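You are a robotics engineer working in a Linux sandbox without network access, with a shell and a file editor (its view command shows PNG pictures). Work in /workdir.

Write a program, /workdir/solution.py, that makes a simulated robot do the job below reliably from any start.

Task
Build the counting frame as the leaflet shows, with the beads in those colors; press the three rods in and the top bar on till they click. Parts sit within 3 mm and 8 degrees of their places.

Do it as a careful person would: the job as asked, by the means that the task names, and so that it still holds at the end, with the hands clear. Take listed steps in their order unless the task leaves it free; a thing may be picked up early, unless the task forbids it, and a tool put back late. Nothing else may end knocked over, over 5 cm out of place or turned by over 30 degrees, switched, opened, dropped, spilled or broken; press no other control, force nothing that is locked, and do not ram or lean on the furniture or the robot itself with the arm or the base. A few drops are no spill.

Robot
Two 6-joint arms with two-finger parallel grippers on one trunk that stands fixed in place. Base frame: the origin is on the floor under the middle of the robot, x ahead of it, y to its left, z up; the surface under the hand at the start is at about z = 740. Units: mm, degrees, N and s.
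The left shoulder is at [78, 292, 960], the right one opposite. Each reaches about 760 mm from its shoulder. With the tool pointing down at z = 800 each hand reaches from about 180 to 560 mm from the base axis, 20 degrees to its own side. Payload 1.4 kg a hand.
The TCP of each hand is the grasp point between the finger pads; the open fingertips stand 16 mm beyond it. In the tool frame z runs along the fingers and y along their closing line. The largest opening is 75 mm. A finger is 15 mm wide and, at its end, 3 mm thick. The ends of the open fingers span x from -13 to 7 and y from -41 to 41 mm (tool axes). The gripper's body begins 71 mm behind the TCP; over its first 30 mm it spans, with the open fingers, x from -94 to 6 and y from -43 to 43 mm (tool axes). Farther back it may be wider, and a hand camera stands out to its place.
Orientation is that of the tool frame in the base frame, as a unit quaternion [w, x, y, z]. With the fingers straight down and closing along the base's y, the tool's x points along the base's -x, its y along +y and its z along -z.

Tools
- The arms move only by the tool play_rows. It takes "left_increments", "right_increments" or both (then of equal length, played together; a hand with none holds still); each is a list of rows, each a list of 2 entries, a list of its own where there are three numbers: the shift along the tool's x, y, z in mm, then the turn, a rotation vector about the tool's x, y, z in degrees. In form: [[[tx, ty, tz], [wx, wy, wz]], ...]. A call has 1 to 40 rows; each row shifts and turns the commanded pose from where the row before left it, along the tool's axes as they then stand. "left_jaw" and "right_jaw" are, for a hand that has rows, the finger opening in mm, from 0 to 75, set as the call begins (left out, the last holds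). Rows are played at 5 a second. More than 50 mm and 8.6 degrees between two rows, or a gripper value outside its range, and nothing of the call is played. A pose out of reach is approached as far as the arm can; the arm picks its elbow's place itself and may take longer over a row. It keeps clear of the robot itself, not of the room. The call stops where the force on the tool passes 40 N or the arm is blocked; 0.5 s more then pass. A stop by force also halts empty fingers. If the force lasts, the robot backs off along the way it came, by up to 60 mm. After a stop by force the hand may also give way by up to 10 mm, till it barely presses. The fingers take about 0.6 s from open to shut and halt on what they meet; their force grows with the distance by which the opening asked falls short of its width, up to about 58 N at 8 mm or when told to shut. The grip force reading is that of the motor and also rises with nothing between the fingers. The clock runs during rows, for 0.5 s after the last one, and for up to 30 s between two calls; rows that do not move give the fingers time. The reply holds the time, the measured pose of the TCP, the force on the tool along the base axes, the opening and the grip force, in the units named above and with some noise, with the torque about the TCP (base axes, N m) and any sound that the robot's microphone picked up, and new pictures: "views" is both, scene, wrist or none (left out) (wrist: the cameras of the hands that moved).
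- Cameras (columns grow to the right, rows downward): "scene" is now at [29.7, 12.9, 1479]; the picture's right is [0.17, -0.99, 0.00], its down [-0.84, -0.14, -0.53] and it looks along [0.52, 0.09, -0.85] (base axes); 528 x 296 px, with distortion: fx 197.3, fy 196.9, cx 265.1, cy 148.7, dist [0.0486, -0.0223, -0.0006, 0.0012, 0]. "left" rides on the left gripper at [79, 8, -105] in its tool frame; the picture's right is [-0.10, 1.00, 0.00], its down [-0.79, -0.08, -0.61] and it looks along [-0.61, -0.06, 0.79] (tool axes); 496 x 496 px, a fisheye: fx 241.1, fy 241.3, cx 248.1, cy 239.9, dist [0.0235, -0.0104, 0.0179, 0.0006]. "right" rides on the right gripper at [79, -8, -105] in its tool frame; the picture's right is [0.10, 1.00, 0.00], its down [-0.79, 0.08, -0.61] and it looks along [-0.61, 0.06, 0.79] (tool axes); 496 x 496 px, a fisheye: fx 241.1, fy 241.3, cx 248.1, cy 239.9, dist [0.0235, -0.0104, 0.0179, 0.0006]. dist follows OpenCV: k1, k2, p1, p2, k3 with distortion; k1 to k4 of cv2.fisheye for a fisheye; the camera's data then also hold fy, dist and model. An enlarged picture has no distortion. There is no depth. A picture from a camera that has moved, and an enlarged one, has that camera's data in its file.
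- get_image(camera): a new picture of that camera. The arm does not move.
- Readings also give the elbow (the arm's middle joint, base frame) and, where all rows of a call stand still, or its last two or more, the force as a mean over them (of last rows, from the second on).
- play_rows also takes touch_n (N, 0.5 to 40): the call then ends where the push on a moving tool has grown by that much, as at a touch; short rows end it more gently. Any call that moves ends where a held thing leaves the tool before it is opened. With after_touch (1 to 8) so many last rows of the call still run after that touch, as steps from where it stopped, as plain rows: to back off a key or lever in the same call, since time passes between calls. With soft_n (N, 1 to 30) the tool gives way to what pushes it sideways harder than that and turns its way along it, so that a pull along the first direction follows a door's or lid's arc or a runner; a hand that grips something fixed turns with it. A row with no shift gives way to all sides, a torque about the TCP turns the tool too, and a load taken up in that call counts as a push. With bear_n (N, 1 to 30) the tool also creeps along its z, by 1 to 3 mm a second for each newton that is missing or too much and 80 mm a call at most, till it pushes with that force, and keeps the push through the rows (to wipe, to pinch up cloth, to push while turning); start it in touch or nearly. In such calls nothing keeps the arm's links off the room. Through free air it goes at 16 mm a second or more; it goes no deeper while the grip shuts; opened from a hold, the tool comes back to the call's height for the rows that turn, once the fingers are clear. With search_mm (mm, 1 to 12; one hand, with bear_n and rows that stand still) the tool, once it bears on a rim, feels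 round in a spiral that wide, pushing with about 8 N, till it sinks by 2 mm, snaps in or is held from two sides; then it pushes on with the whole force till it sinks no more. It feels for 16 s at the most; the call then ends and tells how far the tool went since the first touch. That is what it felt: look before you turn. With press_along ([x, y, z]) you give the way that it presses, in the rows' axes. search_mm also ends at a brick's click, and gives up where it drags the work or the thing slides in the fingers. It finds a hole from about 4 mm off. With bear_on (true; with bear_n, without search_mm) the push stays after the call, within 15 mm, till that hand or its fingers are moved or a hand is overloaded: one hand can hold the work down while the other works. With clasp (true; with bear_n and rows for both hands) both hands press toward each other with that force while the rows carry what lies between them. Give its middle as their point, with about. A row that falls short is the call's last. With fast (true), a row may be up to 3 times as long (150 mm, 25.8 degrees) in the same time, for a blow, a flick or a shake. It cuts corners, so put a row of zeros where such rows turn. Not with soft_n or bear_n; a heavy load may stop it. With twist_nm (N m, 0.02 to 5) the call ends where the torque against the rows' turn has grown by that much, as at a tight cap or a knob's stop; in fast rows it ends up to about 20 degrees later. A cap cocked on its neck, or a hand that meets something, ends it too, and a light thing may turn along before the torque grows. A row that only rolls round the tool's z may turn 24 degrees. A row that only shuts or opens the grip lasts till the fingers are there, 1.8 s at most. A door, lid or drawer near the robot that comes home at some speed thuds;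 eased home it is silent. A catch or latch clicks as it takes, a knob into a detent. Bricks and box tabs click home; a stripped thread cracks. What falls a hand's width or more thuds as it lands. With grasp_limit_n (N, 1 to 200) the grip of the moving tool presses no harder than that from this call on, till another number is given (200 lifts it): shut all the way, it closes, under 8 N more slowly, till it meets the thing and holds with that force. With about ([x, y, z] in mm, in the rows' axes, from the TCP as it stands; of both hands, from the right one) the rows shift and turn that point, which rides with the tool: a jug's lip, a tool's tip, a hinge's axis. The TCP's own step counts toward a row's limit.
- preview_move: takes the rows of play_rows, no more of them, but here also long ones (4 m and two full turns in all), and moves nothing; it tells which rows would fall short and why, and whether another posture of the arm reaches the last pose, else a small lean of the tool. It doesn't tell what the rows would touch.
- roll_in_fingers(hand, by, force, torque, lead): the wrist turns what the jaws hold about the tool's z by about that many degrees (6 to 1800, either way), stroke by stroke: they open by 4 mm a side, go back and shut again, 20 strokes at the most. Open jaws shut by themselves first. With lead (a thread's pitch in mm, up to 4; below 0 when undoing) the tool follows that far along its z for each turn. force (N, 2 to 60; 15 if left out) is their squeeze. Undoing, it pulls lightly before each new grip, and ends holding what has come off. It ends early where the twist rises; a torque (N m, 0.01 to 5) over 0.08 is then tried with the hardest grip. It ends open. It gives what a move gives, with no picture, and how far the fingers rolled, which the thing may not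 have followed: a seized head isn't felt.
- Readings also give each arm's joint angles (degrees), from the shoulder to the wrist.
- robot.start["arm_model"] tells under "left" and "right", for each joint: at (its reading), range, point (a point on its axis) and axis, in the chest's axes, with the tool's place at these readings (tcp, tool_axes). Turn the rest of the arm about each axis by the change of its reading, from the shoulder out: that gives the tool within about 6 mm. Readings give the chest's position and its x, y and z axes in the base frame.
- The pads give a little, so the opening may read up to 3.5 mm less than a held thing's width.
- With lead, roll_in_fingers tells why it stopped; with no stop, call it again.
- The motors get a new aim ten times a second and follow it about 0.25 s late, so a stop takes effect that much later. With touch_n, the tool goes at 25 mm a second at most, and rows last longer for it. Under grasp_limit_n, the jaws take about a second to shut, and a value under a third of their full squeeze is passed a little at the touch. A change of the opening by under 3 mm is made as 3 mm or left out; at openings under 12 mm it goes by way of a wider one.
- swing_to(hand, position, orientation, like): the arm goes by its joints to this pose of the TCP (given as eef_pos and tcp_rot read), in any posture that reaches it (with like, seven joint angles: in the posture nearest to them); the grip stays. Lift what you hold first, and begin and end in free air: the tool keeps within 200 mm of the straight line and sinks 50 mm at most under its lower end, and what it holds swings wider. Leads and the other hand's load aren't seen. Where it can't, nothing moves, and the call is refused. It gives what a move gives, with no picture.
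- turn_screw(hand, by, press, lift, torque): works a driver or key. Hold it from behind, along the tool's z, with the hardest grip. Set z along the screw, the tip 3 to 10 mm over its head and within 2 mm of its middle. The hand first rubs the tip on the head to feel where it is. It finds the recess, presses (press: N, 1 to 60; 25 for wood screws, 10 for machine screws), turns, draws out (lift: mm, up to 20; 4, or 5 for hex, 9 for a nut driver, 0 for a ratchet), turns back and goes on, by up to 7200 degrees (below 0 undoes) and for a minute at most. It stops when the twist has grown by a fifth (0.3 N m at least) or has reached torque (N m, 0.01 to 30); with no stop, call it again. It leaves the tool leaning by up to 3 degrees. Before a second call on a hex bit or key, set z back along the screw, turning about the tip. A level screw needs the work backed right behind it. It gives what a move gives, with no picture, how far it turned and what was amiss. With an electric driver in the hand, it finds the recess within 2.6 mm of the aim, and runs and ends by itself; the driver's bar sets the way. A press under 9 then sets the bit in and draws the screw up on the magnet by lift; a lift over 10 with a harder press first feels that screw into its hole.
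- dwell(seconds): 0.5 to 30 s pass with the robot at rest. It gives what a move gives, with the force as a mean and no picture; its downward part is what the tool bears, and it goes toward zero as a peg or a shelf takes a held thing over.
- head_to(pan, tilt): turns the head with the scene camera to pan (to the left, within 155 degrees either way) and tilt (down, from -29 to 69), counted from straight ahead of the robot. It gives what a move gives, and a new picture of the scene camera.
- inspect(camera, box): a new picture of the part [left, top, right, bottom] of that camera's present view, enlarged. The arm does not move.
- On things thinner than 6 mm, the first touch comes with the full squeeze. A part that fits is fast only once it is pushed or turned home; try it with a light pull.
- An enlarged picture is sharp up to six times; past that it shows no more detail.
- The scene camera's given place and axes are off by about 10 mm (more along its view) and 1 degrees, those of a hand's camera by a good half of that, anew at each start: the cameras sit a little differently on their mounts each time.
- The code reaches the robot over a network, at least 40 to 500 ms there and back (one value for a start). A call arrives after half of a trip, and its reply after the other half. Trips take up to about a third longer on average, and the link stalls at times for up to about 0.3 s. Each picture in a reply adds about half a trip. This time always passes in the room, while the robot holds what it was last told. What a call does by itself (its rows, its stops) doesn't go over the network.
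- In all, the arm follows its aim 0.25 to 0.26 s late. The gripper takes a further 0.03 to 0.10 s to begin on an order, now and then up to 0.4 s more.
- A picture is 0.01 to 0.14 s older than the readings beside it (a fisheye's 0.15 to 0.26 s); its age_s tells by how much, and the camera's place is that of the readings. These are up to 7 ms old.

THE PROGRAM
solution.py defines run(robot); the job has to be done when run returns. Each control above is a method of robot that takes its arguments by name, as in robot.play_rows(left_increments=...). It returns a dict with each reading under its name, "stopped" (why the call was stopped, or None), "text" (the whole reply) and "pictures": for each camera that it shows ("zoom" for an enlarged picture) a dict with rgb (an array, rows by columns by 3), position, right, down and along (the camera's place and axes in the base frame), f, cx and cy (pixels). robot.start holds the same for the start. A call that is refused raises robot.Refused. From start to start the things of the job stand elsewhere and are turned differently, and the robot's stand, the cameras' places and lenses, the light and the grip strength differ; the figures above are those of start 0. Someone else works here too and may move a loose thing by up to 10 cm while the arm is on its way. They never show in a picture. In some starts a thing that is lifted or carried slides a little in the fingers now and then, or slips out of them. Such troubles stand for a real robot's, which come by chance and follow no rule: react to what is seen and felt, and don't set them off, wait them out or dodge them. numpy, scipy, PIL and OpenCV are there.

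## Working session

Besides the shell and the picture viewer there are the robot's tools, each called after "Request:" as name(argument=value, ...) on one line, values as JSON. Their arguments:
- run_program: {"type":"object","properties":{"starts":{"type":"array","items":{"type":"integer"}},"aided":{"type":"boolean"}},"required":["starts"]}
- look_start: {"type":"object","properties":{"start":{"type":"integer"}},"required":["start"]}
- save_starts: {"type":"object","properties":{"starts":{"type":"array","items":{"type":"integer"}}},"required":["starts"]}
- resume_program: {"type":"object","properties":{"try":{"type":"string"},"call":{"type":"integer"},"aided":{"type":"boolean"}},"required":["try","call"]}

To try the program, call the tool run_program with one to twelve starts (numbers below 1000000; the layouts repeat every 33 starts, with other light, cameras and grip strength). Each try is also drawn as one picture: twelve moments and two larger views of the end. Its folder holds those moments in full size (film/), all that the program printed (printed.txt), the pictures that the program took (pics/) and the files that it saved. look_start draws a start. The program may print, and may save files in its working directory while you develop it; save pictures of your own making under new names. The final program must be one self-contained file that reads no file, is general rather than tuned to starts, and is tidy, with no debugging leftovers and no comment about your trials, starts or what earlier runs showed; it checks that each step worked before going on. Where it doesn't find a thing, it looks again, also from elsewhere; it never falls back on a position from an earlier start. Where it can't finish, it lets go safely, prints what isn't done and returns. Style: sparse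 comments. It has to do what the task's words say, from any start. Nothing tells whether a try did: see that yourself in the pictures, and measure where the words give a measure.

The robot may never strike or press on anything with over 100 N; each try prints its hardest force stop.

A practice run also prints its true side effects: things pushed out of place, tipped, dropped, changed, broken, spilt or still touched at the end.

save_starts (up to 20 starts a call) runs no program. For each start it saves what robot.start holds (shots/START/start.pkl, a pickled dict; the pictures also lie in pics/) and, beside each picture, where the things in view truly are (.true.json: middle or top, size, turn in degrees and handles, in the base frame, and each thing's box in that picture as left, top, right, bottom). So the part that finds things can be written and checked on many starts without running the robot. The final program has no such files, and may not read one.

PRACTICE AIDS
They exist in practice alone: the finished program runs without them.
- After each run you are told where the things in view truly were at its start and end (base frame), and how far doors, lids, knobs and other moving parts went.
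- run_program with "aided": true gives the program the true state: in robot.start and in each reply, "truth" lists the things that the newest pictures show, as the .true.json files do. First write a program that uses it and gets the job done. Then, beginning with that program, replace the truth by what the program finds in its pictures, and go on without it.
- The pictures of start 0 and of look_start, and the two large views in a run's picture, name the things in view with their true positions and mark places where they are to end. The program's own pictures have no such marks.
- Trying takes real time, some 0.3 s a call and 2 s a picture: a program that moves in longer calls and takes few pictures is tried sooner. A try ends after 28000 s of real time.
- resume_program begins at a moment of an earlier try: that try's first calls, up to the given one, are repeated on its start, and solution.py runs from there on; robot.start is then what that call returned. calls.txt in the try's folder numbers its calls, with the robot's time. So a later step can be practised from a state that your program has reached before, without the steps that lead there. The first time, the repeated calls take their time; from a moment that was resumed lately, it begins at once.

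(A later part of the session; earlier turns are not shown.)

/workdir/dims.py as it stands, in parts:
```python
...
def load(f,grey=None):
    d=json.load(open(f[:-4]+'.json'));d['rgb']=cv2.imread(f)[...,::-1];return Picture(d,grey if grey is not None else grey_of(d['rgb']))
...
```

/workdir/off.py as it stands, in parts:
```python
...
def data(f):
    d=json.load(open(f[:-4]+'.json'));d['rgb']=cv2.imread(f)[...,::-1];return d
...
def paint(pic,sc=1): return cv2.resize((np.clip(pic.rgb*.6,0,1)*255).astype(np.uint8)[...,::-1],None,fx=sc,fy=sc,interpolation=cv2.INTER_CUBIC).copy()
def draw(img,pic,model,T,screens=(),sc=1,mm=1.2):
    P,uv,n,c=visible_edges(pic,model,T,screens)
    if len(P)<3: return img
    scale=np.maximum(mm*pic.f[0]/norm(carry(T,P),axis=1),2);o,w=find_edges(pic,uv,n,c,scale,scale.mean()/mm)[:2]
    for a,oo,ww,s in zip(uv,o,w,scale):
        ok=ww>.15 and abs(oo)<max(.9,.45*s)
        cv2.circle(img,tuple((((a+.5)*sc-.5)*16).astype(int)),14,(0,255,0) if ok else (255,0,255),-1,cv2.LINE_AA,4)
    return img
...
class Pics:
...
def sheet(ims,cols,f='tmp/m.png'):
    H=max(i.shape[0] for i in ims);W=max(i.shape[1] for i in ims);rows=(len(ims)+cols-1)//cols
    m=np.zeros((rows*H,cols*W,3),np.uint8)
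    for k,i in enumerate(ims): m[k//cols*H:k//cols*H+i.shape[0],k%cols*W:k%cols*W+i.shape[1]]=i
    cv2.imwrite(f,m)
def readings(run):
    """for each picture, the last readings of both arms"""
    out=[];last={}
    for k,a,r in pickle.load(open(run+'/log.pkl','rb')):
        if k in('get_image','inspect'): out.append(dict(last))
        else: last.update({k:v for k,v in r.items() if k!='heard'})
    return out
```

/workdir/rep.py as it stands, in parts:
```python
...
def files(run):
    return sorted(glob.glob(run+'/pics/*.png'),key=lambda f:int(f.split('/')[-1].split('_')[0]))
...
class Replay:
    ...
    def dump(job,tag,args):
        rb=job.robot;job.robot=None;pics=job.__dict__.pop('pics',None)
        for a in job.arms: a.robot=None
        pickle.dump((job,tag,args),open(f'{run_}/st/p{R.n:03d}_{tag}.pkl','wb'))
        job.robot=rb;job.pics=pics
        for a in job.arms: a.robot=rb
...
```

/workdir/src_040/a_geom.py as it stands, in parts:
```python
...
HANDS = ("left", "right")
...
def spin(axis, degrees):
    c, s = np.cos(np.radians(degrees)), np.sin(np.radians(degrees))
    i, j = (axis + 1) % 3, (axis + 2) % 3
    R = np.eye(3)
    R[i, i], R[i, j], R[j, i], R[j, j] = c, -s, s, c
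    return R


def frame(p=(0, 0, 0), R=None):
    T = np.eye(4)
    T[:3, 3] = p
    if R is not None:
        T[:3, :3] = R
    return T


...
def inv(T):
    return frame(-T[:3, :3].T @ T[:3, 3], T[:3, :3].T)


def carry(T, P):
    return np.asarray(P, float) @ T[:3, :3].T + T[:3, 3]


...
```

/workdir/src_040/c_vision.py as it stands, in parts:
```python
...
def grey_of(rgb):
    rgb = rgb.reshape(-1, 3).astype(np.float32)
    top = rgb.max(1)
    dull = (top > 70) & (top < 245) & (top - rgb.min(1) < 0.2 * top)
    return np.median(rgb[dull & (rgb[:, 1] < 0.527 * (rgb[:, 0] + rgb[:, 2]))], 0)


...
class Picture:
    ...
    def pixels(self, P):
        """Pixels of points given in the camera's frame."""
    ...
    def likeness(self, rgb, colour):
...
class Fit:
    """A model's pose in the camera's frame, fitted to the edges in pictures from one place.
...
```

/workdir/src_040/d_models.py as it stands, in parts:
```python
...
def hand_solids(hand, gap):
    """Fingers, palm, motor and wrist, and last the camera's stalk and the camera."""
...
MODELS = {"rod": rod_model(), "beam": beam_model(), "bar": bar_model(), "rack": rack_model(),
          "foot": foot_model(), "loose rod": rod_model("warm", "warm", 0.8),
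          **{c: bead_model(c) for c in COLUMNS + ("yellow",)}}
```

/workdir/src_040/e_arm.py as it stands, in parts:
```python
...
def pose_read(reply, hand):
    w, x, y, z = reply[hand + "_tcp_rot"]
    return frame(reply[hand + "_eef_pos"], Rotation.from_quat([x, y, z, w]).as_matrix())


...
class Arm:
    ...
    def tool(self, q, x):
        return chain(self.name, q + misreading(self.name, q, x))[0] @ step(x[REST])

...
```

Request:
run_program(starts=[166,167,168,169,170,171,172,175,176,177,178,179])

```text
start 166: the program ran to its end; ended at 1005 s after 523 calls; force stops 0; side effects: none; picture: runs/040_start166/film.png
truly, at the start (base frame, mm): counting frame foot middle [549.0, -64.0, 816.0], turned -91.0 degrees; red bead middle [313.0, 295.0, 748.0], turned -95.0 degrees; red bead middle [272.0, 139.0, 748.0], turned -107.0 degrees; red bead middle [642.0, -130.0, 748.0], turned 20.0 degrees; red bead middle [616.0, 120.0, 748.0], turned 151.0 degrees; blue bead middle [322.0, 201.0, 748.0], turned -139.0 degrees; blue bead middle [534.0, -345.0, 748.0], turned 87.0 degrees; blue bead middle [474.0, 87.0, 748.0], turned -59.0 degrees; blue bead middle [288.0, 37.0, 748.0], turned 82.0 degrees; green bead middle [454.0, -245.0, 748.0], turned -11.0 degrees; green bead middle [287.0, -279.0, 748.0], turned 75.0 degrees; green bead middle [692.0, -344.0, 748.0], turned 81.0 degrees; green bead middle [282.0, -47.0, 748.0], turned -147.0 degrees; yellow bead middle [636.0, -10.0, 748.0], turned 38.0 degrees; yellow bead middle [546.0, 129.0, 748.0], turned -54.0 degrees; yellow bead middle [391.0, 101.0, 748.0], turned 129.0 degrees
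truly, at the end (base frame, mm): counting frame foot middle [548.0, -63.0, 816.0], turned -92.0 degrees; red bead middle [549.0, -21.0, 772.0], turned -137.0 degrees; red bead middle [550.0, -21.0, 788.0], turned -123.0 degrees; red bead middle [550.0, -21.0, 820.0], turned 42.0 degrees; red bead middle [549.0, -22.0, 804.0], turned 170.0 degrees; blue bead middle [549.0, -64.0, 804.0], turned 156.0 degrees; blue bead middle [548.0, -64.0, 788.0], turned 89.0 degrees; blue bead middle [549.0, -64.0, 772.0], turned -106.0 degrees; blue bead middle [548.0, -63.0, 820.0], turned 15.0 degrees; green bead middle [547.0, -106.0, 772.0], turned 62.0 degrees; green bead middle [547.0, -105.0, 820.0], turned 112.0 degrees; green bead middle [547.0, -105.0, 804.0], turned 178.0 degrees; green bead middle [547.0, -106.0, 788.0], turned -148.0 degrees; yellow bead middle [548.0, -63.0, 860.0], turned 45.0 degrees; yellow bead middle [547.0, -105.0, 860.0], turned -101.0 degrees; yellow bead middle [550.0, -21.0, 860.0], turned 133.0 degrees
behind yellow [636. -10.] room-1 d4 lay [302.  92.] room-2 |0 INJ rack 29 retry rack p19 SLIDE rack [-28.  -0.   0.] p19 d28 s1.8:1:2 k11 pin0.6,-0.6 F10 |1 m [2. 1. 2.] s2.3:1:2 k9 pin-0.1,-1.0 F14 |2 s1.8:0:3 k9 pin0.3,-0.7 F14 |3 m [-3. -1. -2.] |4 |5 |6 |7 |8 |9 |10 |11 |12 |13 |14 |15 INJ beam 56 retry beam p107 d15 SLIDE beam [-42.   0.  -0.] p108 d42 INJ held [ 3. -0.  7.] SLIDE beam [  1.  -2. -10.] p111 d7 |16 |17 |18 |19 INJ bar 58 retry bar p132 found bar [342. -44. 748.] 0 
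  !! #488 p132 the bar part is not where it was !! INJ held [-19.  -0.   1.] SLIDE bar [18.  1. -1.] p142 d19 n F10 |20 The counting frame is built.

start 167: the program ran to its end; ended at 973 s after 504 calls; force stops 0; side effects: none; picture: runs/040_start167/film.png
truly, at the start (base frame, mm): counting frame foot middle [468.0, -60.0, 816.0], turned -87.0 degrees; red bead middle [436.0, 86.0, 748.0], turned 173.0 degrees; red bead middle [560.0, -2.0, 748.0], turned 86.0 degrees; red bead middle [277.0, -305.0, 748.0], turned 111.0 degrees; red bead middle [286.0, 121.0, 748.0], turned 89.0 degrees; blue bead middle [505.0, 141.0, 748.0], turned -24.0 degrees; blue bead middle [369.0, -212.0, 748.0], turned -29.0 degrees; blue bead middle [254.0, 206.0, 748.0], turned -27.0 degrees; blue bead middle [636.0, 282.0, 748.0], turned 57.0 degrees; green bead middle [241.0, -37.0, 748.0], turned -3.0 degrees; green bead middle [442.0, -221.0, 748.0], turned -75.0 degrees; green bead middle [458.0, -344.0, 748.0], turned 49.0 degrees; green bead middle [286.0, 298.0, 748.0], turned -124.0 degrees; yellow bead middle [461.0, -281.0, 748.0], turned 125.0 degrees; yellow bead middle [244.0, 47.0, 748.0], turned 112.0 degrees; yellow bead middle [479.0, 230.0, 748.0], turned -65.0 degrees
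truly, at the end (base frame, mm): counting frame foot middle [468.0, -60.0, 816.0], turned -87.0 degrees; red bead middle [465.0, -19.0, 788.0], turned 149.0 degrees; red bead middle [465.0, -19.0, 804.0], turned 46.0 degrees; red bead middle [465.0, -18.0, 820.0], turned -81.0 degrees; red bead middle [465.0, -19.0, 772.0], turned 113.0 degrees; blue bead middle [468.0, -60.0, 804.0], turned -93.0 degrees; blue bead middle [467.0, -60.0, 772.0], turned 47.0 degrees; blue bead middle [468.0, -60.0, 788.0], turned -9.0 degrees; blue bead middle [468.0, -60.0, 820.0], turned -24.0 degrees; green bead middle [470.0, -102.0, 804.0], turned 7.0 degrees; green bead middle [470.0, -101.0, 788.0], turned 20.0 degrees; green bead middle [470.0, -102.0, 772.0], turned 141.0 degrees; green bead middle [470.0, -102.0, 820.0], turned -98.0 degrees; yellow bead middle [465.0, -18.0, 860.0], turned 173.0 degrees; yellow bead middle [469.0, -102.0, 860.0], turned 90.0 degrees; yellow bead middle [468.0, -60.0, 860.0], turned -105.0 degrees
|0 INJ rack -49 SLIDE rack [49.  0. -0.] p16 d48 s1.8:1:1 k12 pin-0.7,-0.2 F14 |1 s3.1:2:2 k10 pin-1.1,-0.4 F14 |2 s1.8:0:3 k9 pin-0.7,-0.2 F14 |3 d4 |4 |5 |6 |7 |8 |9 |10 |11 |12 |13 |14 |15 INJ beam -54 retry beam p103 SLIDE beam [55.  0.  0.] p103 d55 INJ held [-15.   2.   7.] SLIDE beam [16. -1. -7.] p106 d16 |16 |17 |18 |19 INJ bar -50 SLIDE bar [50.  0. -0.] p127 d50 INJ held [-10.   2.  -8.] 
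  !! #470 p128 the bar part can't be brought to its place like this !! SLIDE bar [ 9. -3.  8.] p129 n n n n n F6 |20 The counting frame is built.

start 168: the program ran to its end; ended at 1145 s after 542 calls; force stops 0; side effects: none; picture: runs/040_start168/film.png
truly, at the start (base frame, mm): counting frame foot middle [527.0, 141.0, 816.0], turned -99.0 degrees; red bead middle [446.0, 285.0, 748.0], turned -19.0 degrees; red bead middle [402.0, 176.0, 748.0], turned -55.0 degrees; red bead middle [250.0, 100.0, 748.0], turned -85.0 degrees; red bead middle [323.0, 137.0, 748.0], turned -80.0 degrees; blue bead middle [566.0, 294.0, 748.0], turned 162.0 degrees; blue bead middle [353.0, -176.0, 748.0], turned 115.0 degrees; blue bead middle [249.0, 242.0, 748.0], turned -30.0 degrees; blue bead middle [255.0, -79.0, 748.0], turned -55.0 degrees; green bead middle [571.0, -126.0, 748.0], turned 30.0 degrees; green bead middle [454.0, -105.0, 748.0], turned 11.0 degrees; green bead middle [277.0, -150.0, 748.0], turned 150.0 degrees; green bead middle [531.0, -9.0, 748.0], turned 86.0 degrees; yellow bead middle [292.0, -250.0, 748.0], turned 107.0 degrees; yellow bead middle [472.0, -35.0, 748.0], turned -178.0 degrees; yellow bead middle [310.0, 216.0, 748.0], turned -168.0 degrees
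truly, at the end (base frame, mm): counting frame foot middle [513.0, 132.0, 816.0], turned -97.0 degrees; red bead middle [518.0, 174.0, 772.0], turned -109.0 degrees; red bead middle [518.0, 173.0, 788.0], turned -117.0 degrees; red bead middle [518.0, 174.0, 820.0], turned -86.0 degrees; red bead middle [518.0, 174.0, 804.0], turned 49.0 degrees; blue bead middle [513.0, 132.0, 788.0], turned 80.0 degrees; blue bead middle [513.0, 132.0, 804.0], turned 80.0 degrees; blue bead middle [513.0, 132.0, 820.0], turned -55.0 degrees; blue bead middle [513.0, 132.0, 772.0], turned -78.0 degrees; green bead middle [508.0, 90.0, 804.0], turned 90.0 degrees; green bead middle [508.0, 90.0, 788.0], turned -5.0 degrees; green bead middle [508.0, 90.0, 772.0], turned 126.0 degrees; green bead middle [508.0, 91.0, 820.0], turned 115.0 degrees; yellow bead middle [513.0, 132.0, 860.0], turned 115.0 degrees; yellow bead middle [518.0, 173.0, 860.0], turned 150.0 degrees; yellow bead middle [508.0, 91.0, 860.0], turned -170.0 degrees
missing ['yellow'] search 312 219 haul -2 [-15. -13.] [516. 128.] -95 [ 1. -3.  2.] [512. 133.] -97 |0 INJ rack -55 retry rack p26 SLIDE rack [55.  1. -0.] p26 d57 s1.8:3:2 k13 pin-0.3,-1.1 F14r |1 s1.8:1:2 k10 pin-0.0,-0.7 F18 |2 s1.8:0:1 k10 pin0.1,-1.3 F14r |3 d11 |4 |5 |6 |7 |8 |9 |10 |11 |12 |13 n |14 |15 INJ beam -25 retry beam p119 found beam [365.   1. 746.] 0 
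  !! #413 p119 the beam part is not where it was !! INJ held [ 5. -2. -4.] d6 |16 |17 |18 |19 INJ bar -33 retry bar p148 found bar [321.   8. 749.] 0 
  !! #508 p148 the bar part is not where it was !! INJ held [14.  0. -5.] SLIDE bar [-15.  -1.   5.] p158 d15 F14 |20 The counting frame is built.

start 169: the program ran to its end; ended at 923 s after 502 calls; force stops 0; side effects: none; picture: runs/040_start169/film.png
truly, at the start (base frame, mm): counting frame foot middle [551.0, -205.0, 816.0], turned -94.0 degrees; red bead middle [631.0, 33.0, 748.0], turned 135.0 degrees; red bead middle [330.0, -69.0, 748.0], turned 103.0 degrees; red bead middle [361.0, -416.0, 748.0], turned 10.0 degrees; red bead middle [686.0, -250.0, 748.0], turned 94.0 degrees; blue bead middle [631.0, -57.0, 748.0], turned 164.0 degrees; blue bead middle [429.0, -387.0, 748.0], turned 143.0 degrees; blue bead middle [690.0, -140.0, 748.0], turned 129.0 degrees; blue bead middle [436.0, -8.0, 748.0], turned 177.0 degrees; green bead middle [342.0, -241.0, 748.0], turned -145.0 degrees; green bead middle [492.0, -390.0, 748.0], turned -67.0 degrees; green bead middle [487.0, -483.0, 748.0], turned -40.0 degrees; green bead middle [342.0, -311.0, 748.0], turned 92.0 degrees; yellow bead middle [693.0, -317.0, 748.0], turned 153.0 degrees; yellow bead middle [461.0, 65.0, 748.0], turned 1.0 degrees; yellow bead middle [335.0, -132.0, 748.0], turned -77.0 degrees
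truly, at the end (base frame, mm): counting frame foot middle [550.0, -205.0, 816.0], turned -94.0 degrees; red bead middle [553.0, -163.0, 804.0], turned 108.0 degrees; red bead middle [553.0, -164.0, 788.0], turned 125.0 degrees; red bead middle [553.0, -163.0, 772.0], turned 102.0 degrees; red bead middle [553.0, -164.0, 820.0], turned 65.0 degrees; blue bead middle [550.0, -205.0, 820.0], turned 175.0 degrees; blue bead middle [551.0, -205.0, 772.0], turned -126.0 degrees; blue bead middle [550.0, -205.0, 804.0], turned 177.0 degrees; blue bead middle [551.0, -205.0, 788.0], turned 177.0 degrees; green bead middle [548.0, -247.0, 804.0], turned -65.0 degrees; green bead middle [548.0, -247.0, 788.0], turned -111.0 degrees; green bead middle [547.0, -247.0, 772.0], turned 62.0 degrees; green bead middle [548.0, -247.0, 820.0], turned 113.0 degrees; yellow bead middle [548.0, -248.0, 860.0], turned 95.0 degrees; yellow bead middle [553.0, -163.0, 860.0], turned 4.0 degrees; yellow bead middle [550.0, -205.0, 860.0], turned -64.0 degrees
behind blue [ 690. -139.] d6 retry blue p17 d5 lay [454. -60.] |0 INJ rack 52 retry rack p20 SLIDE rack [-52.   1.   0.] p20 d51 s1.8:1:3 k11 pin0.5,-1.3 F6 |1 s1.8:-2:3 k13 pin-0.5,-2.4 F14r |2 s1.8:-0:-0 k13 pin0.5,-0.1 F14 |3 |4 |5 |6 |7 retry blue p61 found blue [ 367. -359.  748.] 0 
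  !! #226 p61 the blue part is not where it was !! |8 |9 |10 |11 |12 |13 |14 |15 INJ beam 45 SLIDE beam [-46.   1.   0.] p109 d47 INJ held [20. -1.  4.] 
  !! #391 p110 the beam part can't be brought to its place like this !! SLIDE beam [-20.   1.  -6.] p111 |16 |17 |18 |19 INJ bar -38 SLIDE bar [37.  0.  0.] p137 d36 INJ held [-16.   2.   7.] 
  !! #476 p138 the bar part can't be brought to its place like this !! SLIDE bar [17.  1. -8.] p139 F10 |20 The counting frame is built.

start 170: the program ran to its end; ended at 1191 s after 530 calls; force stops 0; side effects: none; picture: runs/040_start170/film.png
truly, at the start (base frame, mm): counting frame foot middle [545.0, -24.0, 816.0], turned -84.0 degrees; red bead middle [537.0, 150.0, 748.0], turned 151.0 degrees; red bead middle [548.0, -181.0, 748.0], turned 65.0 degrees; red bead middle [347.0, -95.0, 748.0], turned 97.0 degrees; red bead middle [344.0, 7.0, 748.0], turned 91.0 degrees; blue bead middle [507.0, 216.0, 748.0], turned -81.0 degrees; blue bead middle [450.0, -15.0, 748.0], turned 153.0 degrees; blue bead middle [424.0, 217.0, 748.0], turned -170.0 degrees; blue bead middle [624.0, 245.0, 748.0], turned 89.0 degrees; green bead middle [359.0, -230.0, 748.0], turned -111.0 degrees; green bead middle [468.0, -184.0, 748.0], turned -106.0 degrees; green bead middle [455.0, -116.0, 748.0], turned -8.0 degrees; green bead middle [407.0, 278.0, 748.0], turned -22.0 degrees; yellow bead middle [352.0, -147.0, 748.0], turned 95.0 degrees; yellow bead middle [335.0, 104.0, 748.0], turned 5.0 degrees; yellow bead middle [453.0, 132.0, 748.0], turned 147.0 degrees
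truly, at the end (base frame, mm): counting frame foot middle [545.0, -24.0, 816.0], turned -84.0 degrees; red bead middle [540.0, 17.0, 772.0], turned 91.0 degrees; red bead middle [540.0, 18.0, 820.0], turned 79.0 degrees; red bead middle [540.0, 17.0, 804.0], turned 59.0 degrees; red bead middle [541.0, 17.0, 788.0], turned 38.0 degrees; blue bead middle [545.0, -25.0, 804.0], turned -70.0 degrees; blue bead middle [545.0, -24.0, 788.0], turned 111.0 degrees; blue bead middle [545.0, -25.0, 772.0], turned 141.0 degrees; blue bead middle [545.0, -25.0, 820.0], turned 71.0 degrees; green bead middle [549.0, -66.0, 804.0], turned -49.0 degrees; green bead middle [549.0, -66.0, 788.0], turned -127.0 degrees; green bead middle [549.0, -66.0, 772.0], turned -18.0 degrees; green bead middle [549.0, -65.0, 820.0], turned -110.0 degrees; yellow bead middle [549.0, -66.0, 860.0], turned 166.0 degrees; yellow bead middle [540.0, 18.0, 860.0], turned 7.0 degrees; yellow bead middle [544.0, -25.0, 860.0], turned 157.0 degrees
behind beam [655.  96.] rake beam [655.  96.] [-82.  22.] found beam [591. 119. 746.] 0 |0 INJ rack 55 retry rack p26 SLIDE rack [-55.  -0.  -0.] p26 d56 s3.1:3:3 k11 pin-0.3,0.0 F10 |1 s1.8:1:3 k11 pin-0.5,-1.4 F10 |2 s1.8:1:1 k11 pin-0.6,-0.3 F14r |3 |4 |5 |6 |7 |8 retry blue p72 found blue [439.  76. 748.] 0 
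  !! #263 p72 the blue part is not where it was !! |9 |10 |11 n |12 |13 |14 |15 INJ beam -44 SLIDE beam [44.  1.  0.] p119 d43 INJ held [-9.  0.  1.] d7 |16 |17 |18 d4 |19 INJ bar 46 SLIDE bar [-47.  -0.   0.] p145 d46 INJ held [16. -2.  7.] SLIDE bar [-16.  -0.  -8.] p148 d16 F14r |20 The counting frame is built.

start 171: the program ran to its end; ended at 1142 s after 494 calls; force stops 0; side effects: none; picture: runs/040_start171/film.png
truly, at the start (base frame, mm): counting frame foot middle [520.0, -100.0, 816.0], turned -90.0 degrees; red bead middle [612.0, 62.0, 748.0], turned -104.0 degrees; red bead middle [374.0, 89.0, 748.0], turned -169.0 degrees; red bead middle [377.0, -303.0, 748.0], turned -164.0 degrees; red bead middle [471.0, -243.0, 748.0], turned 169.0 degrees; blue bead middle [519.0, 164.0, 748.0], turned 70.0 degrees; blue bead middle [441.0, 55.0, 748.0], turned 127.0 degrees; blue bead middle [608.0, -87.0, 748.0], turned 124.0 degrees; blue bead middle [620.0, -207.0, 748.0], turned 38.0 degrees; green bead middle [412.0, -390.0, 748.0], turned -46.0 degrees; green bead middle [479.0, -365.0, 748.0], turned 28.0 degrees; green bead middle [313.0, 120.0, 748.0], turned 148.0 degrees; yellow bead middle [414.0, -112.0, 748.0], turned -64.0 degrees; yellow bead middle [435.0, -174.0, 748.0], turned 48.0 degrees; yellow bead middle [297.0, 21.0, 748.0], turned -179.0 degrees; middle beam middle [296.0, -213.0, 746.0], turned -86.0 degrees
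truly, at the end (base frame, mm): counting frame foot middle [519.0, -100.0, 816.0], turned -90.0 degrees; red bead middle [520.0, -57.0, 820.0], turned -170.0 degrees; red bead middle [520.0, -58.0, 788.0], turned -143.0 degrees; red bead middle [520.0, -58.0, 772.0], turned -84.0 degrees; red bead middle [520.0, -58.0, 804.0], turned -100.0 degrees; blue bead middle [519.0, -100.0, 820.0], turned 22.0 degrees; blue bead middle [519.0, -100.0, 772.0], turned 171.0 degrees; blue bead middle [519.0, -99.0, 788.0], turned 171.0 degrees; blue bead middle [519.0, -100.0, 804.0], turned 115.0 degrees; green bead middle [518.0, -142.0, 788.0], turned 57.0 degrees; green bead middle [519.0, -142.0, 820.0], turned 153.0 degrees; green bead middle [518.0, -142.0, 804.0], turned 132.0 degrees; green bead middle [519.0, -142.0, 772.0], turned 175.0 degrees; yellow bead middle [519.0, -100.0, 860.0], turned -29.0 degrees; yellow bead middle [519.0, -141.0, 860.0], turned 112.0 degrees; yellow bead middle [520.0, -58.0, 860.0], turned 176.0 degrees
behind blue [606. -88.] lay [414. -12.] |0 s1.8:1:2 k12 pin-0.2,0.6 F14r |1 s2.7:1:2 k11 pin-0.5,-0.9 F14r |2 s1.8:1:0 k11 pin0.2,0.4 F14r |3 |4 |5 |6 |7 |8 |9 |10 |11 |12 |13 |14 |15 INJ beam -59 be56 INJ held [ 1.  0. -4.] retry beam p98 aside SLIDE beam [-19.   0.   4.] p99 SLIDE beam [-43.   0.  -0.] p99 d61 |16 |17 |18 |19 INJ bar 59 retry bar p118 found bar [ 354. -107.  749.] 0 
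  !! #456 p118 the bar part is not where it was !! INJ held [ 8.  2. -7.] SLIDE bar [-7. -2.  9.] p128 d8 F18 |20 The counting frame is built.

start 172: the program ran to its end; ended at 950 s after 507 calls; force stops 0; side effects: none; picture: runs/040_start172/film.png
truly, at the start (base frame, mm): counting frame foot middle [473.0, -202.0, 816.0], turned -96.0 degrees; red bead middle [321.0, -57.0, 748.0], turned 46.0 degrees; red bead middle [256.0, 62.0, 748.0], turned 17.0 degrees; red bead middle [577.0, -322.0, 748.0], turned -152.0 degrees; red bead middle [389.0, 89.0, 748.0], turned -125.0 degrees; blue bead middle [293.0, 3.0, 748.0], turned 167.0 degrees; blue bead middle [299.0, -390.0, 748.0], turned 14.0 degrees; blue bead middle [442.0, -53.0, 748.0], turned 57.0 degrees; blue bead middle [420.0, -406.0, 748.0], turned -82.0 degrees; green bead middle [582.0, -195.0, 748.0], turned 139.0 degrees; green bead middle [404.0, -474.0, 748.0], turned 4.0 degrees; green bead middle [342.0, -496.0, 748.0], turned -54.0 degrees; green bead middle [324.0, 84.0, 748.0], turned 9.0 degrees; yellow bead middle [243.0, -129.0, 748.0], turned -41.0 degrees; yellow bead middle [546.0, -10.0, 748.0], turned 47.0 degrees; yellow bead middle [589.0, -126.0, 748.0], turned 115.0 degrees
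truly, at the end (base frame, mm): counting frame foot middle [472.0, -201.0, 816.0], turned -96.0 degrees; red bead middle [477.0, -159.0, 772.0], turned 84.0 degrees; red bead middle [477.0, -160.0, 788.0], turned 25.0 degrees; red bead middle [476.0, -160.0, 820.0], turned -93.0 degrees; red bead middle [476.0, -160.0, 804.0], turned -86.0 degrees; blue bead middle [473.0, -201.0, 772.0], turned -165.0 degrees; blue bead middle [472.0, -202.0, 788.0], turned 143.0 degrees; blue bead middle [472.0, -201.0, 804.0], turned 126.0 degrees; blue bead middle [473.0, -201.0, 820.0], turned 79.0 degrees; green bead middle [467.0, -243.0, 820.0], turned 168.0 degrees; green bead middle [467.0, -243.0, 788.0], turned 113.0 degrees; green bead middle [468.0, -243.0, 772.0], turned 65.0 degrees; green bead middle [468.0, -243.0, 804.0], turned 38.0 degrees; yellow bead middle [472.0, -202.0, 860.0], turned -62.0 degrees; yellow bead middle [477.0, -160.0, 860.0], turned 65.0 degrees; yellow bead middle [467.0, -243.0, 860.0], turned 115.0 degrees
|0 INJ rack -58 retry rack p16 found rack [ 523. -396.  740.] 0 
  !! #30 p16 the rack part is not where it was !! s1.8:1:2 k11 pin0.2,-0.1 F14r |1 s1.8:0:3 k11 pin-0.1,-0.5 F14r |2 s3.5:2:2 k10 pin0.3,0.6 F14 |3 |4 |5 |6 |7 retry blue p64 found blue [ 421. -342.  748.] 0 
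  !! #232 p64 the blue part is not where it was !! |8 |9 |10 |11 |12 |13 m [-2. -1. -0.] |14 |15 INJ beam 43 SLIDE beam [-44.   1.  -0.] p112 d45 INJ held [-6. -3. -3.] d6 |16 |17 |18 |19 INJ bar 31 retry bar p134 found bar [ 340. -202.  748.] 0 
  !! #471 p134 the bar part is not where it was !! INJ held [-6. -0.  6.] d6 F10 |20 The counting frame is built.

start 175: the program ran to its end; ended at 956 s after 521 calls; force stops 0; side effects: none; picture: runs/040_start175/film.png
truly, at the start (base frame, mm): counting frame foot middle [499.0, -123.0, 816.0], turned -91.0 degrees; red bead middle [334.0, 126.0, 748.0], turned 88.0 degrees; red bead middle [607.0, 210.0, 748.0], turned 147.0 degrees; red bead middle [356.0, -313.0, 748.0], turned 153.0 degrees; red bead middle [400.0, 25.0, 748.0], turned 87.0 degrees; blue bead middle [389.0, 138.0, 748.0], turned 160.0 degrees; blue bead middle [341.0, -393.0, 748.0], turned -121.0 degrees; blue bead middle [487.0, 37.0, 748.0], turned 104.0 degrees; blue bead middle [452.0, 132.0, 748.0], turned 56.0 degrees; green bead middle [631.0, -207.0, 748.0], turned 77.0 degrees; green bead middle [274.0, -352.0, 748.0], turned 82.0 degrees; green bead middle [439.0, -338.0, 748.0], turned 42.0 degrees; green bead middle [522.0, 126.0, 748.0], turned 67.0 degrees; yellow bead middle [296.0, -294.0, 748.0], turned 112.0 degrees; yellow bead middle [597.0, -130.0, 748.0], turned 88.0 degrees; yellow bead middle [336.0, 211.0, 748.0], turned -76.0 degrees
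truly, at the end (base frame, mm): counting frame foot middle [498.0, -123.0, 816.0], turned -92.0 degrees; red bead middle [500.0, -81.0, 788.0], turned 110.0 degrees; red bead middle [499.0, -81.0, 820.0], turned 91.0 degrees; red bead middle [500.0, -80.0, 804.0], turned -84.0 degrees; red bead middle [500.0, -81.0, 772.0], turned 119.0 degrees; blue bead middle [498.0, -123.0, 788.0], turned 174.0 degrees; blue bead middle [498.0, -123.0, 772.0], turned 3.0 degrees; blue bead middle [498.0, -123.0, 804.0], turned 158.0 degrees; blue bead middle [498.0, -123.0, 820.0], turned 11.0 degrees; green bead middle [497.0, -165.0, 788.0], turned 152.0 degrees; green bead middle [497.0, -165.0, 804.0], turned 36.0 degrees; green bead middle [497.0, -165.0, 772.0], turned 135.0 degrees; green bead middle [497.0, -165.0, 820.0], turned 110.0 degrees; yellow bead middle [498.0, -123.0, 860.0], turned 114.0 degrees; yellow bead middle [497.0, -165.0, 860.0], turned 91.0 degrees; yellow bead middle [499.0, -81.0, 860.0], turned -93.0 degrees
missing ['yellow'] search 341 224 |0 s1.8:0:2 k11 pin0.3,0.4 F14r |1 INJ rack -27 retry rack p26 found rack [ 574. -295.  740.] 0 
  !! #74 p26 the rack part is not where it was !! s2.3:0:3 k11 pin0.2,-0.2 F14r |2 s1.8:2:1 k12 pin0.5,0.9 F6 |3 |4 |5 |6 |7 |8 |9 |10 |11 |12 d3 |13 |14 |15 INJ beam -43 SLIDE beam [42. -0. -0.] p111 d42 INJ held [11.  1.  1.] d10 |16 |17 ye55 |18 d3 |19 INJ bar 60 retry bar p135 found bar [317. -84. 748.] 0 
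  !! #471 p135 the bar part is not where it was !! INJ held [ 1. -2.  8.] n n n n n n n n stuck0 F14 |20 The counting frame is built.

start 176: the program ran to its end; ended at 1029 s after 507 calls; force stops 0; side effects: none; picture: runs/040_start176/film.png
truly, at the start (base frame, mm): counting frame foot middle [512.0, -64.0, 816.0], turned -92.0 degrees; red bead middle [504.0, 101.0, 748.0], turned 172.0 degrees; red bead middle [613.0, 195.0, 748.0], turned -69.0 degrees; red bead middle [343.0, -362.0, 748.0], turned 78.0 degrees; red bead middle [363.0, 5.0, 748.0], turned 19.0 degrees; blue bead middle [375.0, 189.0, 748.0], turned 59.0 degrees; blue bead middle [405.0, -371.0, 748.0], turned 38.0 degrees; blue bead middle [312.0, 152.0, 748.0], turned 141.0 degrees; blue bead middle [360.0, -147.0, 748.0], turned -119.0 degrees; green bead middle [492.0, -308.0, 748.0], turned -177.0 degrees; green bead middle [304.0, -276.0, 748.0], turned -16.0 degrees; green bead middle [632.0, -232.0, 748.0], turned 104.0 degrees; green bead middle [610.0, 32.0, 748.0], turned -103.0 degrees; yellow bead middle [599.0, -99.0, 748.0], turned -72.0 degrees; yellow bead middle [294.0, 221.0, 748.0], turned 166.0 degrees; yellow bead middle [381.0, 70.0, 748.0], turned -64.0 degrees
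truly, at the end (base frame, mm): counting frame foot middle [512.0, -64.0, 816.0], turned -92.0 degrees; red bead middle [514.0, -22.0, 772.0], turned 97.0 degrees; red bead middle [514.0, -22.0, 820.0], turned -67.0 degrees; red bead middle [514.0, -21.0, 804.0], turned -126.0 degrees; red bead middle [514.0, -22.0, 788.0], turned 37.0 degrees; blue bead middle [512.0, -64.0, 820.0], turned 63.0 degrees; blue bead middle [513.0, -64.0, 772.0], turned 131.0 degrees; blue bead middle [512.0, -64.0, 804.0], turned 145.0 degrees; blue bead middle [512.0, -63.0, 788.0], turned -75.0 degrees; green bead middle [511.0, -106.0, 772.0], turned -84.0 degrees; green bead middle [511.0, -106.0, 804.0], turned 169.0 degrees; green bead middle [511.0, -106.0, 788.0], turned 179.0 degrees; green bead middle [511.0, -106.0, 820.0], turned -100.0 degrees; yellow bead middle [511.0, -105.0, 860.0], turned -79.0 degrees; yellow bead middle [512.0, -63.0, 860.0], turned 150.0 degrees; yellow bead middle [514.0, -22.0, 860.0], turned -61.0 degrees
|0 INJ rack -57 retry rack p16 SLIDE rack [56.  0. -0.] p16 d56 s1.8:1:1 k11 pin-0.2,0.4 F14 |1 s1.8:-0:3 k11 pin-0.4,-0.0 F14 |2 s1.8:2:1 k11 pin-0.2,1.4 F14 |3 |4 |5 retry red p45 
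  !! #173 p45 the red part is not where it was !! found red [682. 229. 748.] 0 |6 |7 |8 |9 |10 |11 |12 |13 |14 |15 INJ beam -52 SLIDE beam [52. -0. -0.] p109 d52 INJ held [3. 3. 4.] d4 |16 |17 |18 |19 INJ bar -51 retry bar p131 found bar [ 283. -100.  748.] 0 
  !! #471 p131 the bar part is not where it was !! INJ held [-7. -1. -4.] SLIDE bar [7. 0. 4.] p141 d7 F18 |20 The counting frame is built.

start 177: the program ran to its end; ended at 974 s after 506 calls; force stops 0; side effects: none; picture: runs/040_start177/film.png
truly, at the start (base frame, mm): counting frame foot middle [472.0, -77.0, 816.0], turned -92.0 degrees; red bead middle [415.0, 189.0, 748.0], turned 97.0 degrees; red bead middle [303.0, 144.0, 748.0], turned 179.0 degrees; red bead middle [383.0, -225.0, 748.0], turned -4.0 degrees; red bead middle [258.0, 76.0, 748.0], turned 108.0 degrees; blue bead middle [408.0, 110.0, 748.0], turned -2.0 degrees; blue bead middle [251.0, -347.0, 748.0], turned -48.0 degrees; blue bead middle [248.0, 246.0, 748.0], turned 121.0 degrees; blue bead middle [440.0, 58.0, 748.0], turned 0.0 degrees; green bead middle [244.0, 11.0, 748.0], turned 88.0 degrees; green bead middle [649.0, -305.0, 748.0], turned 114.0 degrees; green bead middle [409.0, -363.0, 748.0], turned -116.0 degrees; green bead middle [318.0, 31.0, 748.0], turned 97.0 degrees; yellow bead middle [344.0, -340.0, 748.0], turned -99.0 degrees; yellow bead middle [302.0, -121.0, 748.0], turned -180.0 degrees; yellow bead middle [541.0, 65.0, 748.0], turned -161.0 degrees
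truly, at the end (base frame, mm): counting frame foot middle [472.0, -77.0, 816.0], turned -92.0 degrees; red bead middle [474.0, -35.0, 804.0], turned 14.0 degrees; red bead middle [474.0, -35.0, 772.0], turned -159.0 degrees; red bead middle [474.0, -35.0, 788.0], turned 101.0 degrees; red bead middle [474.0, -35.0, 820.0], turned 87.0 degrees; blue bead middle [473.0, -77.0, 772.0], turned 40.0 degrees; blue bead middle [472.0, -78.0, 820.0], turned -125.0 degrees; blue bead middle [473.0, -77.0, 788.0], turned 130.0 degrees; blue bead middle [472.0, -78.0, 804.0], turned -38.0 degrees; green bead middle [470.0, -119.0, 788.0], turned 101.0 degrees; green bead middle [470.0, -119.0, 820.0], turned -149.0 degrees; green bead middle [470.0, -119.0, 772.0], turned -24.0 degrees; green bead middle [471.0, -119.0, 804.0], turned 133.0 degrees; yellow bead middle [474.0, -35.0, 860.0], turned -48.0 degrees; yellow bead middle [472.0, -76.0, 860.0], turned -169.0 degrees; yellow bead middle [471.0, -119.0, 860.0], turned 172.0 degrees
|0 INJ rack -39 SLIDE rack [39.  0.  0.] p16 d40 s1.8:1:2 k11 pin-0.3,0.1 F10 |1 s2.3:2:3 k10 pin-0.5,-1.2 F18 |2 s1.8:-0:2 k11 pin0.0,0.2 F10 |3 retry red p35 
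  !! #135 p35 the red part is not where it was !! found red [229. 159. 748.] 0 |4 |5 d3 |6 |7 |8 |9 |10 |11 |12 |13 |14 d4 |15 INJ beam -58 retry beam p113 found beam [370. -79. 746.] 0 
  !! #389 p113 the beam part is not where it was !! INJ held [ 6. -0. -8.] d6 |16 |17 |18 |19 INJ bar 31 SLIDE bar [-31.  -1.  -0.] p142 d30 INJ held [16.  3. -2.] SLIDE bar [-16.  -6.   2.] p145 d16 n F10 |20 The counting frame is built.

start 178: the program ran to its end; ended at 1015 s after 483 calls; force stops 0; side effects: none; picture: runs/040_start178/film.png
truly, at the start (base frame, mm): counting frame foot middle [491.0, -100.0, 816.0], turned -94.0 degrees; red bead middle [581.0, 21.0, 748.0], turned -103.0 degrees; red bead middle [574.0, 227.0, 748.0], turned -18.0 degrees; red bead middle [468.0, -302.0, 748.0], turned -144.0 degrees; red bead middle [265.0, -170.0, 748.0], turned 39.0 degrees; blue bead middle [244.0, 256.0, 748.0], turned -156.0 degrees; blue bead middle [307.0, -301.0, 748.0], turned -29.0 degrees; blue bead middle [384.0, 23.0, 748.0], turned -109.0 degrees; blue bead middle [582.0, -130.0, 748.0], turned -25.0 degrees; green bead middle [240.0, -234.0, 748.0], turned -103.0 degrees; green bead middle [375.0, -295.0, 748.0], turned -150.0 degrees; green bead middle [419.0, -367.0, 748.0], turned -163.0 degrees; green bead middle [584.0, -192.0, 748.0], turned 149.0 degrees; yellow bead middle [372.0, -171.0, 748.0], turned 62.0 degrees; yellow bead middle [416.0, 98.0, 748.0], turned -27.0 degrees; yellow bead middle [340.0, 83.0, 748.0], turned -7.0 degrees
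truly, at the end (base frame, mm): counting frame foot middle [491.0, -100.0, 816.0], turned -94.0 degrees; red bead middle [494.0, -57.0, 804.0], turned -140.0 degrees; red bead middle [494.0, -58.0, 820.0], turned -96.0 degrees; red bead middle [494.0, -59.0, 772.0], turned -53.0 degrees; red bead middle [494.0, -58.0, 788.0], turned 10.0 degrees; blue bead middle [491.0, -100.0, 820.0], turned -176.0 degrees; blue bead middle [490.0, -100.0, 788.0], turned 32.0 degrees; blue bead middle [490.0, -100.0, 772.0], turned -67.0 degrees; blue bead middle [491.0, -99.0, 804.0], turned 11.0 degrees; green bead middle [488.0, -142.0, 820.0], turned -83.0 degrees; green bead middle [488.0, -142.0, 772.0], turned -59.0 degrees; green bead middle [488.0, -141.0, 788.0], turned -72.0 degrees; green bead middle [488.0, -142.0, 804.0], turned -138.0 degrees; yellow bead middle [491.0, -100.0, 860.0], turned 92.0 degrees; yellow bead middle [488.0, -141.0, 860.0], turned -27.0 degrees; yellow bead middle [494.0, -58.0, 860.0], turned -14.0 degrees
|0 INJ rack -51 retry rack p16 SLIDE rack [51.  0. -0.] p16 d51 s1.8:1:1 k12 pin0.2,0.1 F14 |1 s1.8:1:3 k11 pin-0.4,-1.3 F10 |2 s2.7:1:3 k10 pin-0.2,0.1 F14r |3 |4 d4 |5 |6 |7 |8 |9 |10 |11 |12 |13 |14 |15 INJ beam -32 SLIDE beam [31. -0.  0.] p104 d31 INJ held [15. -1. -3.] SLIDE beam [-14.   2.   3.] p107 d14 |16 |17 |18 |19 INJ bar -39 SLIDE bar [39.  0. -0.] p126 d39 INJ held [19.  0.  8.] SLIDE bar [-18.  -3.  -7.] p129 d19 n F14 |20 The counting frame is built.

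start 179: the program ran to its end; ended at 945 s after 487 calls; force stops 0; side effects: none; picture: runs/040_start179/film.png
truly, at the start (base frame, mm): counting frame foot middle [516.0, -68.0, 816.0], turned -89.0 degrees; red bead middle [484.0, 99.0, 748.0], turned 2.0 degrees; red bead middle [550.0, 130.0, 748.0], turned 65.0 degrees; red bead middle [473.0, -344.0, 748.0], turned 98.0 degrees; red bead middle [298.0, 52.0, 748.0], turned -47.0 degrees; blue bead middle [481.0, 193.0, 748.0], turned 50.0 degrees; blue bead middle [379.0, -340.0, 748.0], turned 146.0 degrees; blue bead middle [278.0, -37.0, 748.0], turned 15.0 degrees; blue bead middle [340.0, -233.0, 748.0], turned -142.0 degrees; green bead middle [305.0, -319.0, 748.0], turned 125.0 degrees; green bead middle [259.0, -241.0, 748.0], turned 147.0 degrees; green bead middle [296.0, 141.0, 748.0], turned 96.0 degrees; yellow bead middle [621.0, -113.0, 748.0], turned -11.0 degrees; yellow bead middle [617.0, -42.0, 748.0], turned 13.0 degrees; yellow bead middle [598.0, 27.0, 748.0], turned -171.0 degrees; middle beam middle [401.0, -57.0, 746.0], turned -87.0 degrees
truly, at the end (base frame, mm): counting frame foot middle [515.0, -68.0, 816.0], turned -89.0 degrees; red bead middle [515.0, -25.0, 804.0], turned 16.0 degrees; red bead middle [515.0, -26.0, 820.0], turned 91.0 degrees; red bead middle [515.0, -26.0, 788.0], turned 177.0 degrees; red bead middle [515.0, -27.0, 772.0], turned -102.0 degrees; blue bead middle [516.0, -68.0, 820.0], turned 45.0 degrees; blue bead middle [515.0, -68.0, 772.0], turned -139.0 degrees; blue bead middle [515.0, -68.0, 788.0], turned 32.0 degrees; blue bead middle [516.0, -68.0, 804.0], turned -125.0 degrees; green bead middle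 [516.0, -110.0, 788.0], turned -51.0 degrees; green bead middle [516.0, -110.0, 820.0], turned -49.0 degrees; green bead middle [516.0, -110.0, 804.0], turned -149.0 degrees; green bead middle [516.0, -110.0, 772.0], turned 120.0 degrees; yellow bead middle [515.0, -26.0, 860.0], turned 4.0 degrees; yellow bead middle [516.0, -110.0, 860.0], turned 5.0 degrees; yellow bead middle [516.0, -68.0, 860.0], turned -155.0 degrees
|0 s1.8:1:2 k13 pin0.2,0.2 F10 |1 s2.7:1:2 k11 pin-0.3,-0.9 F14 |2 INJ rack 36 SLIDE rack [-36.   0.  -0.] p28 d36 s1.8:-0:1 k11 pin0.1,-0.3 F14 |3 |4 |5 |6 |7 |8 |9 |10 |11 |12 |13 |14 |15 INJ beam 35 SLIDE beam [-36.   0.  -0.] p95 d38 INJ held [11.  2.  5.] SLIDE beam [-12.  -3.  -5.] p98 d12 |16 room-1 |17 |18 n |19 INJ bar -32 retry bar p117 found bar [ 351. -102.  749.] 0 
  !! #454 p117 the bar part is not where it was !! INJ held [-14.   0.  -6.] SLIDE bar [14. -2.  7.] p127 d14 F6 |20 The counting frame is built.
```

```bash
cd /workdir && export OMP_NUM_THREADS=1 OPENBLAS_NUM_THREADS=1 && cat > an75.py <<'E'
# held bar/beam pictures of runs: find them from the log, fit from the nominal grip
exec(open('off.py').read())
def note(*a): pass
import itertools
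cases=[]
for run in sorted(glob.glob('runs/040_*')+glob.glob('runs/036_*')):
    P=Pics(run,0);rd=readings(run)
    for i,f in enumerate(P.files):
        cam=f[:-4].split('_')[-1]
        if cam in HANDS and 24<rd[i][cam+'_gripper_width']<28.6 and rd[i][cam+'_gripper_force']>15 and P.files[i+1].endswith('zoom.png'):
            grey=grey_of(data([g for g in P.files if g.endswith(cam+'.png')][0])['rgb'])
            d=[data(f),data(P.files[i+1])];pic=Picture(d[0],grey)
            if pic.likeness(pic.rgb[120:160,255:275],'orange').mean()>.4:
                cases.append((run[5:],i,cam,grey,d,rd[i]))
pickle.dump(cases,open('tmp/barcases.pkl','wb'));print([(c[0][-3:],c[1]) for c in cases])
E
python an75.py
cat > an76.py <<'E'
exec(open('off.py').read())
ims=[]
for run,i,cam,grey,d,rd in pickle.load(open('tmp/barcases.pkl','rb')):
    pics=[Picture(x,grey) for x in d];tool=pose_read(rd,cam);M=inv(tool)@pics[0].read
    scr=[(s,M,1.5) for s in hand_solids(cam,27)[:7]];m=MODELS['bar']
    tilt=np.degrees(np.arccos(-tool[2,2]))
    fs=[Fit(pics,m,inv(M)@frame((x,0,11),spin(1,tilt-180+p)),np.diag(np.square([8,4,6,1,6,2])),scr,10) for x in(-21,-8,0,8,21) for p in(-6,0,6)]
    T=max(fs,key=lambda f:f.share*f.count).pose
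    out=[Fit(pics,m,T@frame((x,0,0)),np.diag(np.square([4,.6,4,1.4,6,1.4])),scr,7) for x in (-3,-2,-1,0,1,2,3)]
    print(run[-3:],i,f'{tilt:.0f}',*[f'{(inv(T)@f.pose)[0,3]:5.1f}/{f.share*100:.0f}' for f in out])
    if len(sys.argv)>1:
        T=out[3].pose;img=draw(paint(pics[0],4),pics[0],m,T,scr,4);e=min((pics[0].pixels(carry(T,(s*95,0,8.5))) for s in(-1,1)),key=lambda u:u[1])*4
        y=int(max(0,e[1]-70));ims.append(cv2.putText(img[y:y+140,int(e[0])-230:int(e[0])+230].copy(),f'{run[-3:]} {i}',(3,135),0,.6,(255,255,255),1))
if ims: sheet(ims,4)
E
python an76.py 1
```

```text
[('163', 129), ('196', 117), ('196', 119), ('229', 117), ('229', 119), ('262', 140), ('166', 140), ('166', 142), ('167', 136), ('167', 138), ('168', 127), ('169', 146), ('170', 146), ('170', 148), ('171', 126), ('171', 128), ('172', 142), ('172', 144), ('175', 143), ('175', 145), ('175', 147), ('176', 139), ('176', 141), ('177', 143), ('177', 145), ('178', 127), ('178', 129), ('179', 125), ('179', 127)]
163 129 9  -1.9/92  -0.0/96  -0.0/96  -0.0/95  -0.0/96  -0.0/96   0.0/96
196 117 10  -0.0/98  -0.0/98  -0.0/98  -0.0/98  -0.0/98  -0.0/98   0.0/98
196 119 9  -0.0/97  -0.0/97  -0.0/98  -0.0/98  -0.0/97  -0.0/97   0.0/97
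229 117 10  -0.0/97  -0.0/97  -0.0/97  -0.0/97  -0.0/97  -0.0/97  -0.0/97
229 119 9  -0.0/97  -0.0/97  -0.0/97  -0.0/97  -0.0/97  -0.0/97   0.0/97
262 140 10  -0.0/98   0.0/98   0.0/97  -0.0/97   0.0/98  -0.0/97   0.0/98
166 140 43  -0.1/95  -0.1/96  -0.1/96  -0.1/96  -0.1/96  -0.0/96  -0.0/96
166 142 43  -0.0/98  -0.0/98  -0.0/98  -0.0/98  -0.0/98  -0.0/98  -0.0/98
167 136 19  -0.0/96  -0.0/96  -0.0/96  -0.0/96   0.0/96  -0.0/96   0.0/96
167 138 19  -0.0/96  -0.0/96  -0.0/96  -0.0/96  -0.0/96  -0.0/96   0.0/97
168 127 19  -1.6/14  -1.0/14  -0.5/14   0.1/14   0.7/15   1.2/14   1.6/13
169 146 15  -0.4/63  -0.4/63  -0.3/63  -0.3/63  -0.3/63  -0.3/63  -0.3/63
170 146 56  -0.0/92  -0.0/92  -0.0/92  -0.0/92  -0.0/92  -0.0/92  -0.0/92
170 148 49  -0.0/97  -0.0/97  -0.0/96   0.0/96   0.0/97   0.0/96   0.0/96
171 126 25   0.1/32   0.1/32   0.1/33   0.1/33   0.2/32   0.2/32   0.2/32
171 128 16  -0.4/36  -0.3/36  -0.3/36  -0.2/38  -0.2/39  -0.2/38  -0.2/38
172 142 5  -0.0/97  -0.0/97  -0.0/97   0.0/97   0.0/97   0.0/97   0.0/97
172 144 1   0.0/96   0.0/96   0.0/96   0.0/96   0.0/96   0.0/96   0.0/96
175 143 29  -0.0/96  -0.0/96  -0.0/95  -0.0/95  -0.0/96  -0.0/96   0.0/96
175 145 22  -0.0/98  -0.0/98  -0.0/98  -0.0/98  -0.0/98  -0.0/98  -0.0/98
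175 147 22  -0.0/99  -0.0/99  -0.0/99  -0.0/99  -0.0/99  -0.0/99  -0.0/99
176 139 28  -0.0/99  -0.0/99  -0.0/99  -0.0/99  -0.0/99  -0.0/99  -0.0/99
176 141 32  -0.0/98  -0.0/98  -0.0/98  -0.0/98  -0.0/98   0.0/98   0.0/98
177 143 38   0.0/99   0.0/99   0.0/99   0.0/99   0.0/99   0.0/99   0.0/99
177 145 41   0.0/99   0.0/99   0.0/99   0.0/99   0.0/99   0.0/99   0.0/99
178 127 30   0.0/96   0.0/96   0.0/96   0.0/96   0.0/96   0.0/96   0.0/96
178 129 23  -0.0/94  -0.0/94   0.0/94   0.0/94   0.0/94   0.0/94   0.0/94
179 125 21  -0.4/43  -0.4/44  -0.4/41  -0.4/43  -0.3/42  -0.4/44  -0.3/43
179 127 16   0.1/62   0.1/62   0.2/62   0.2/62   0.2/62   0.2/62   0.2/62
```

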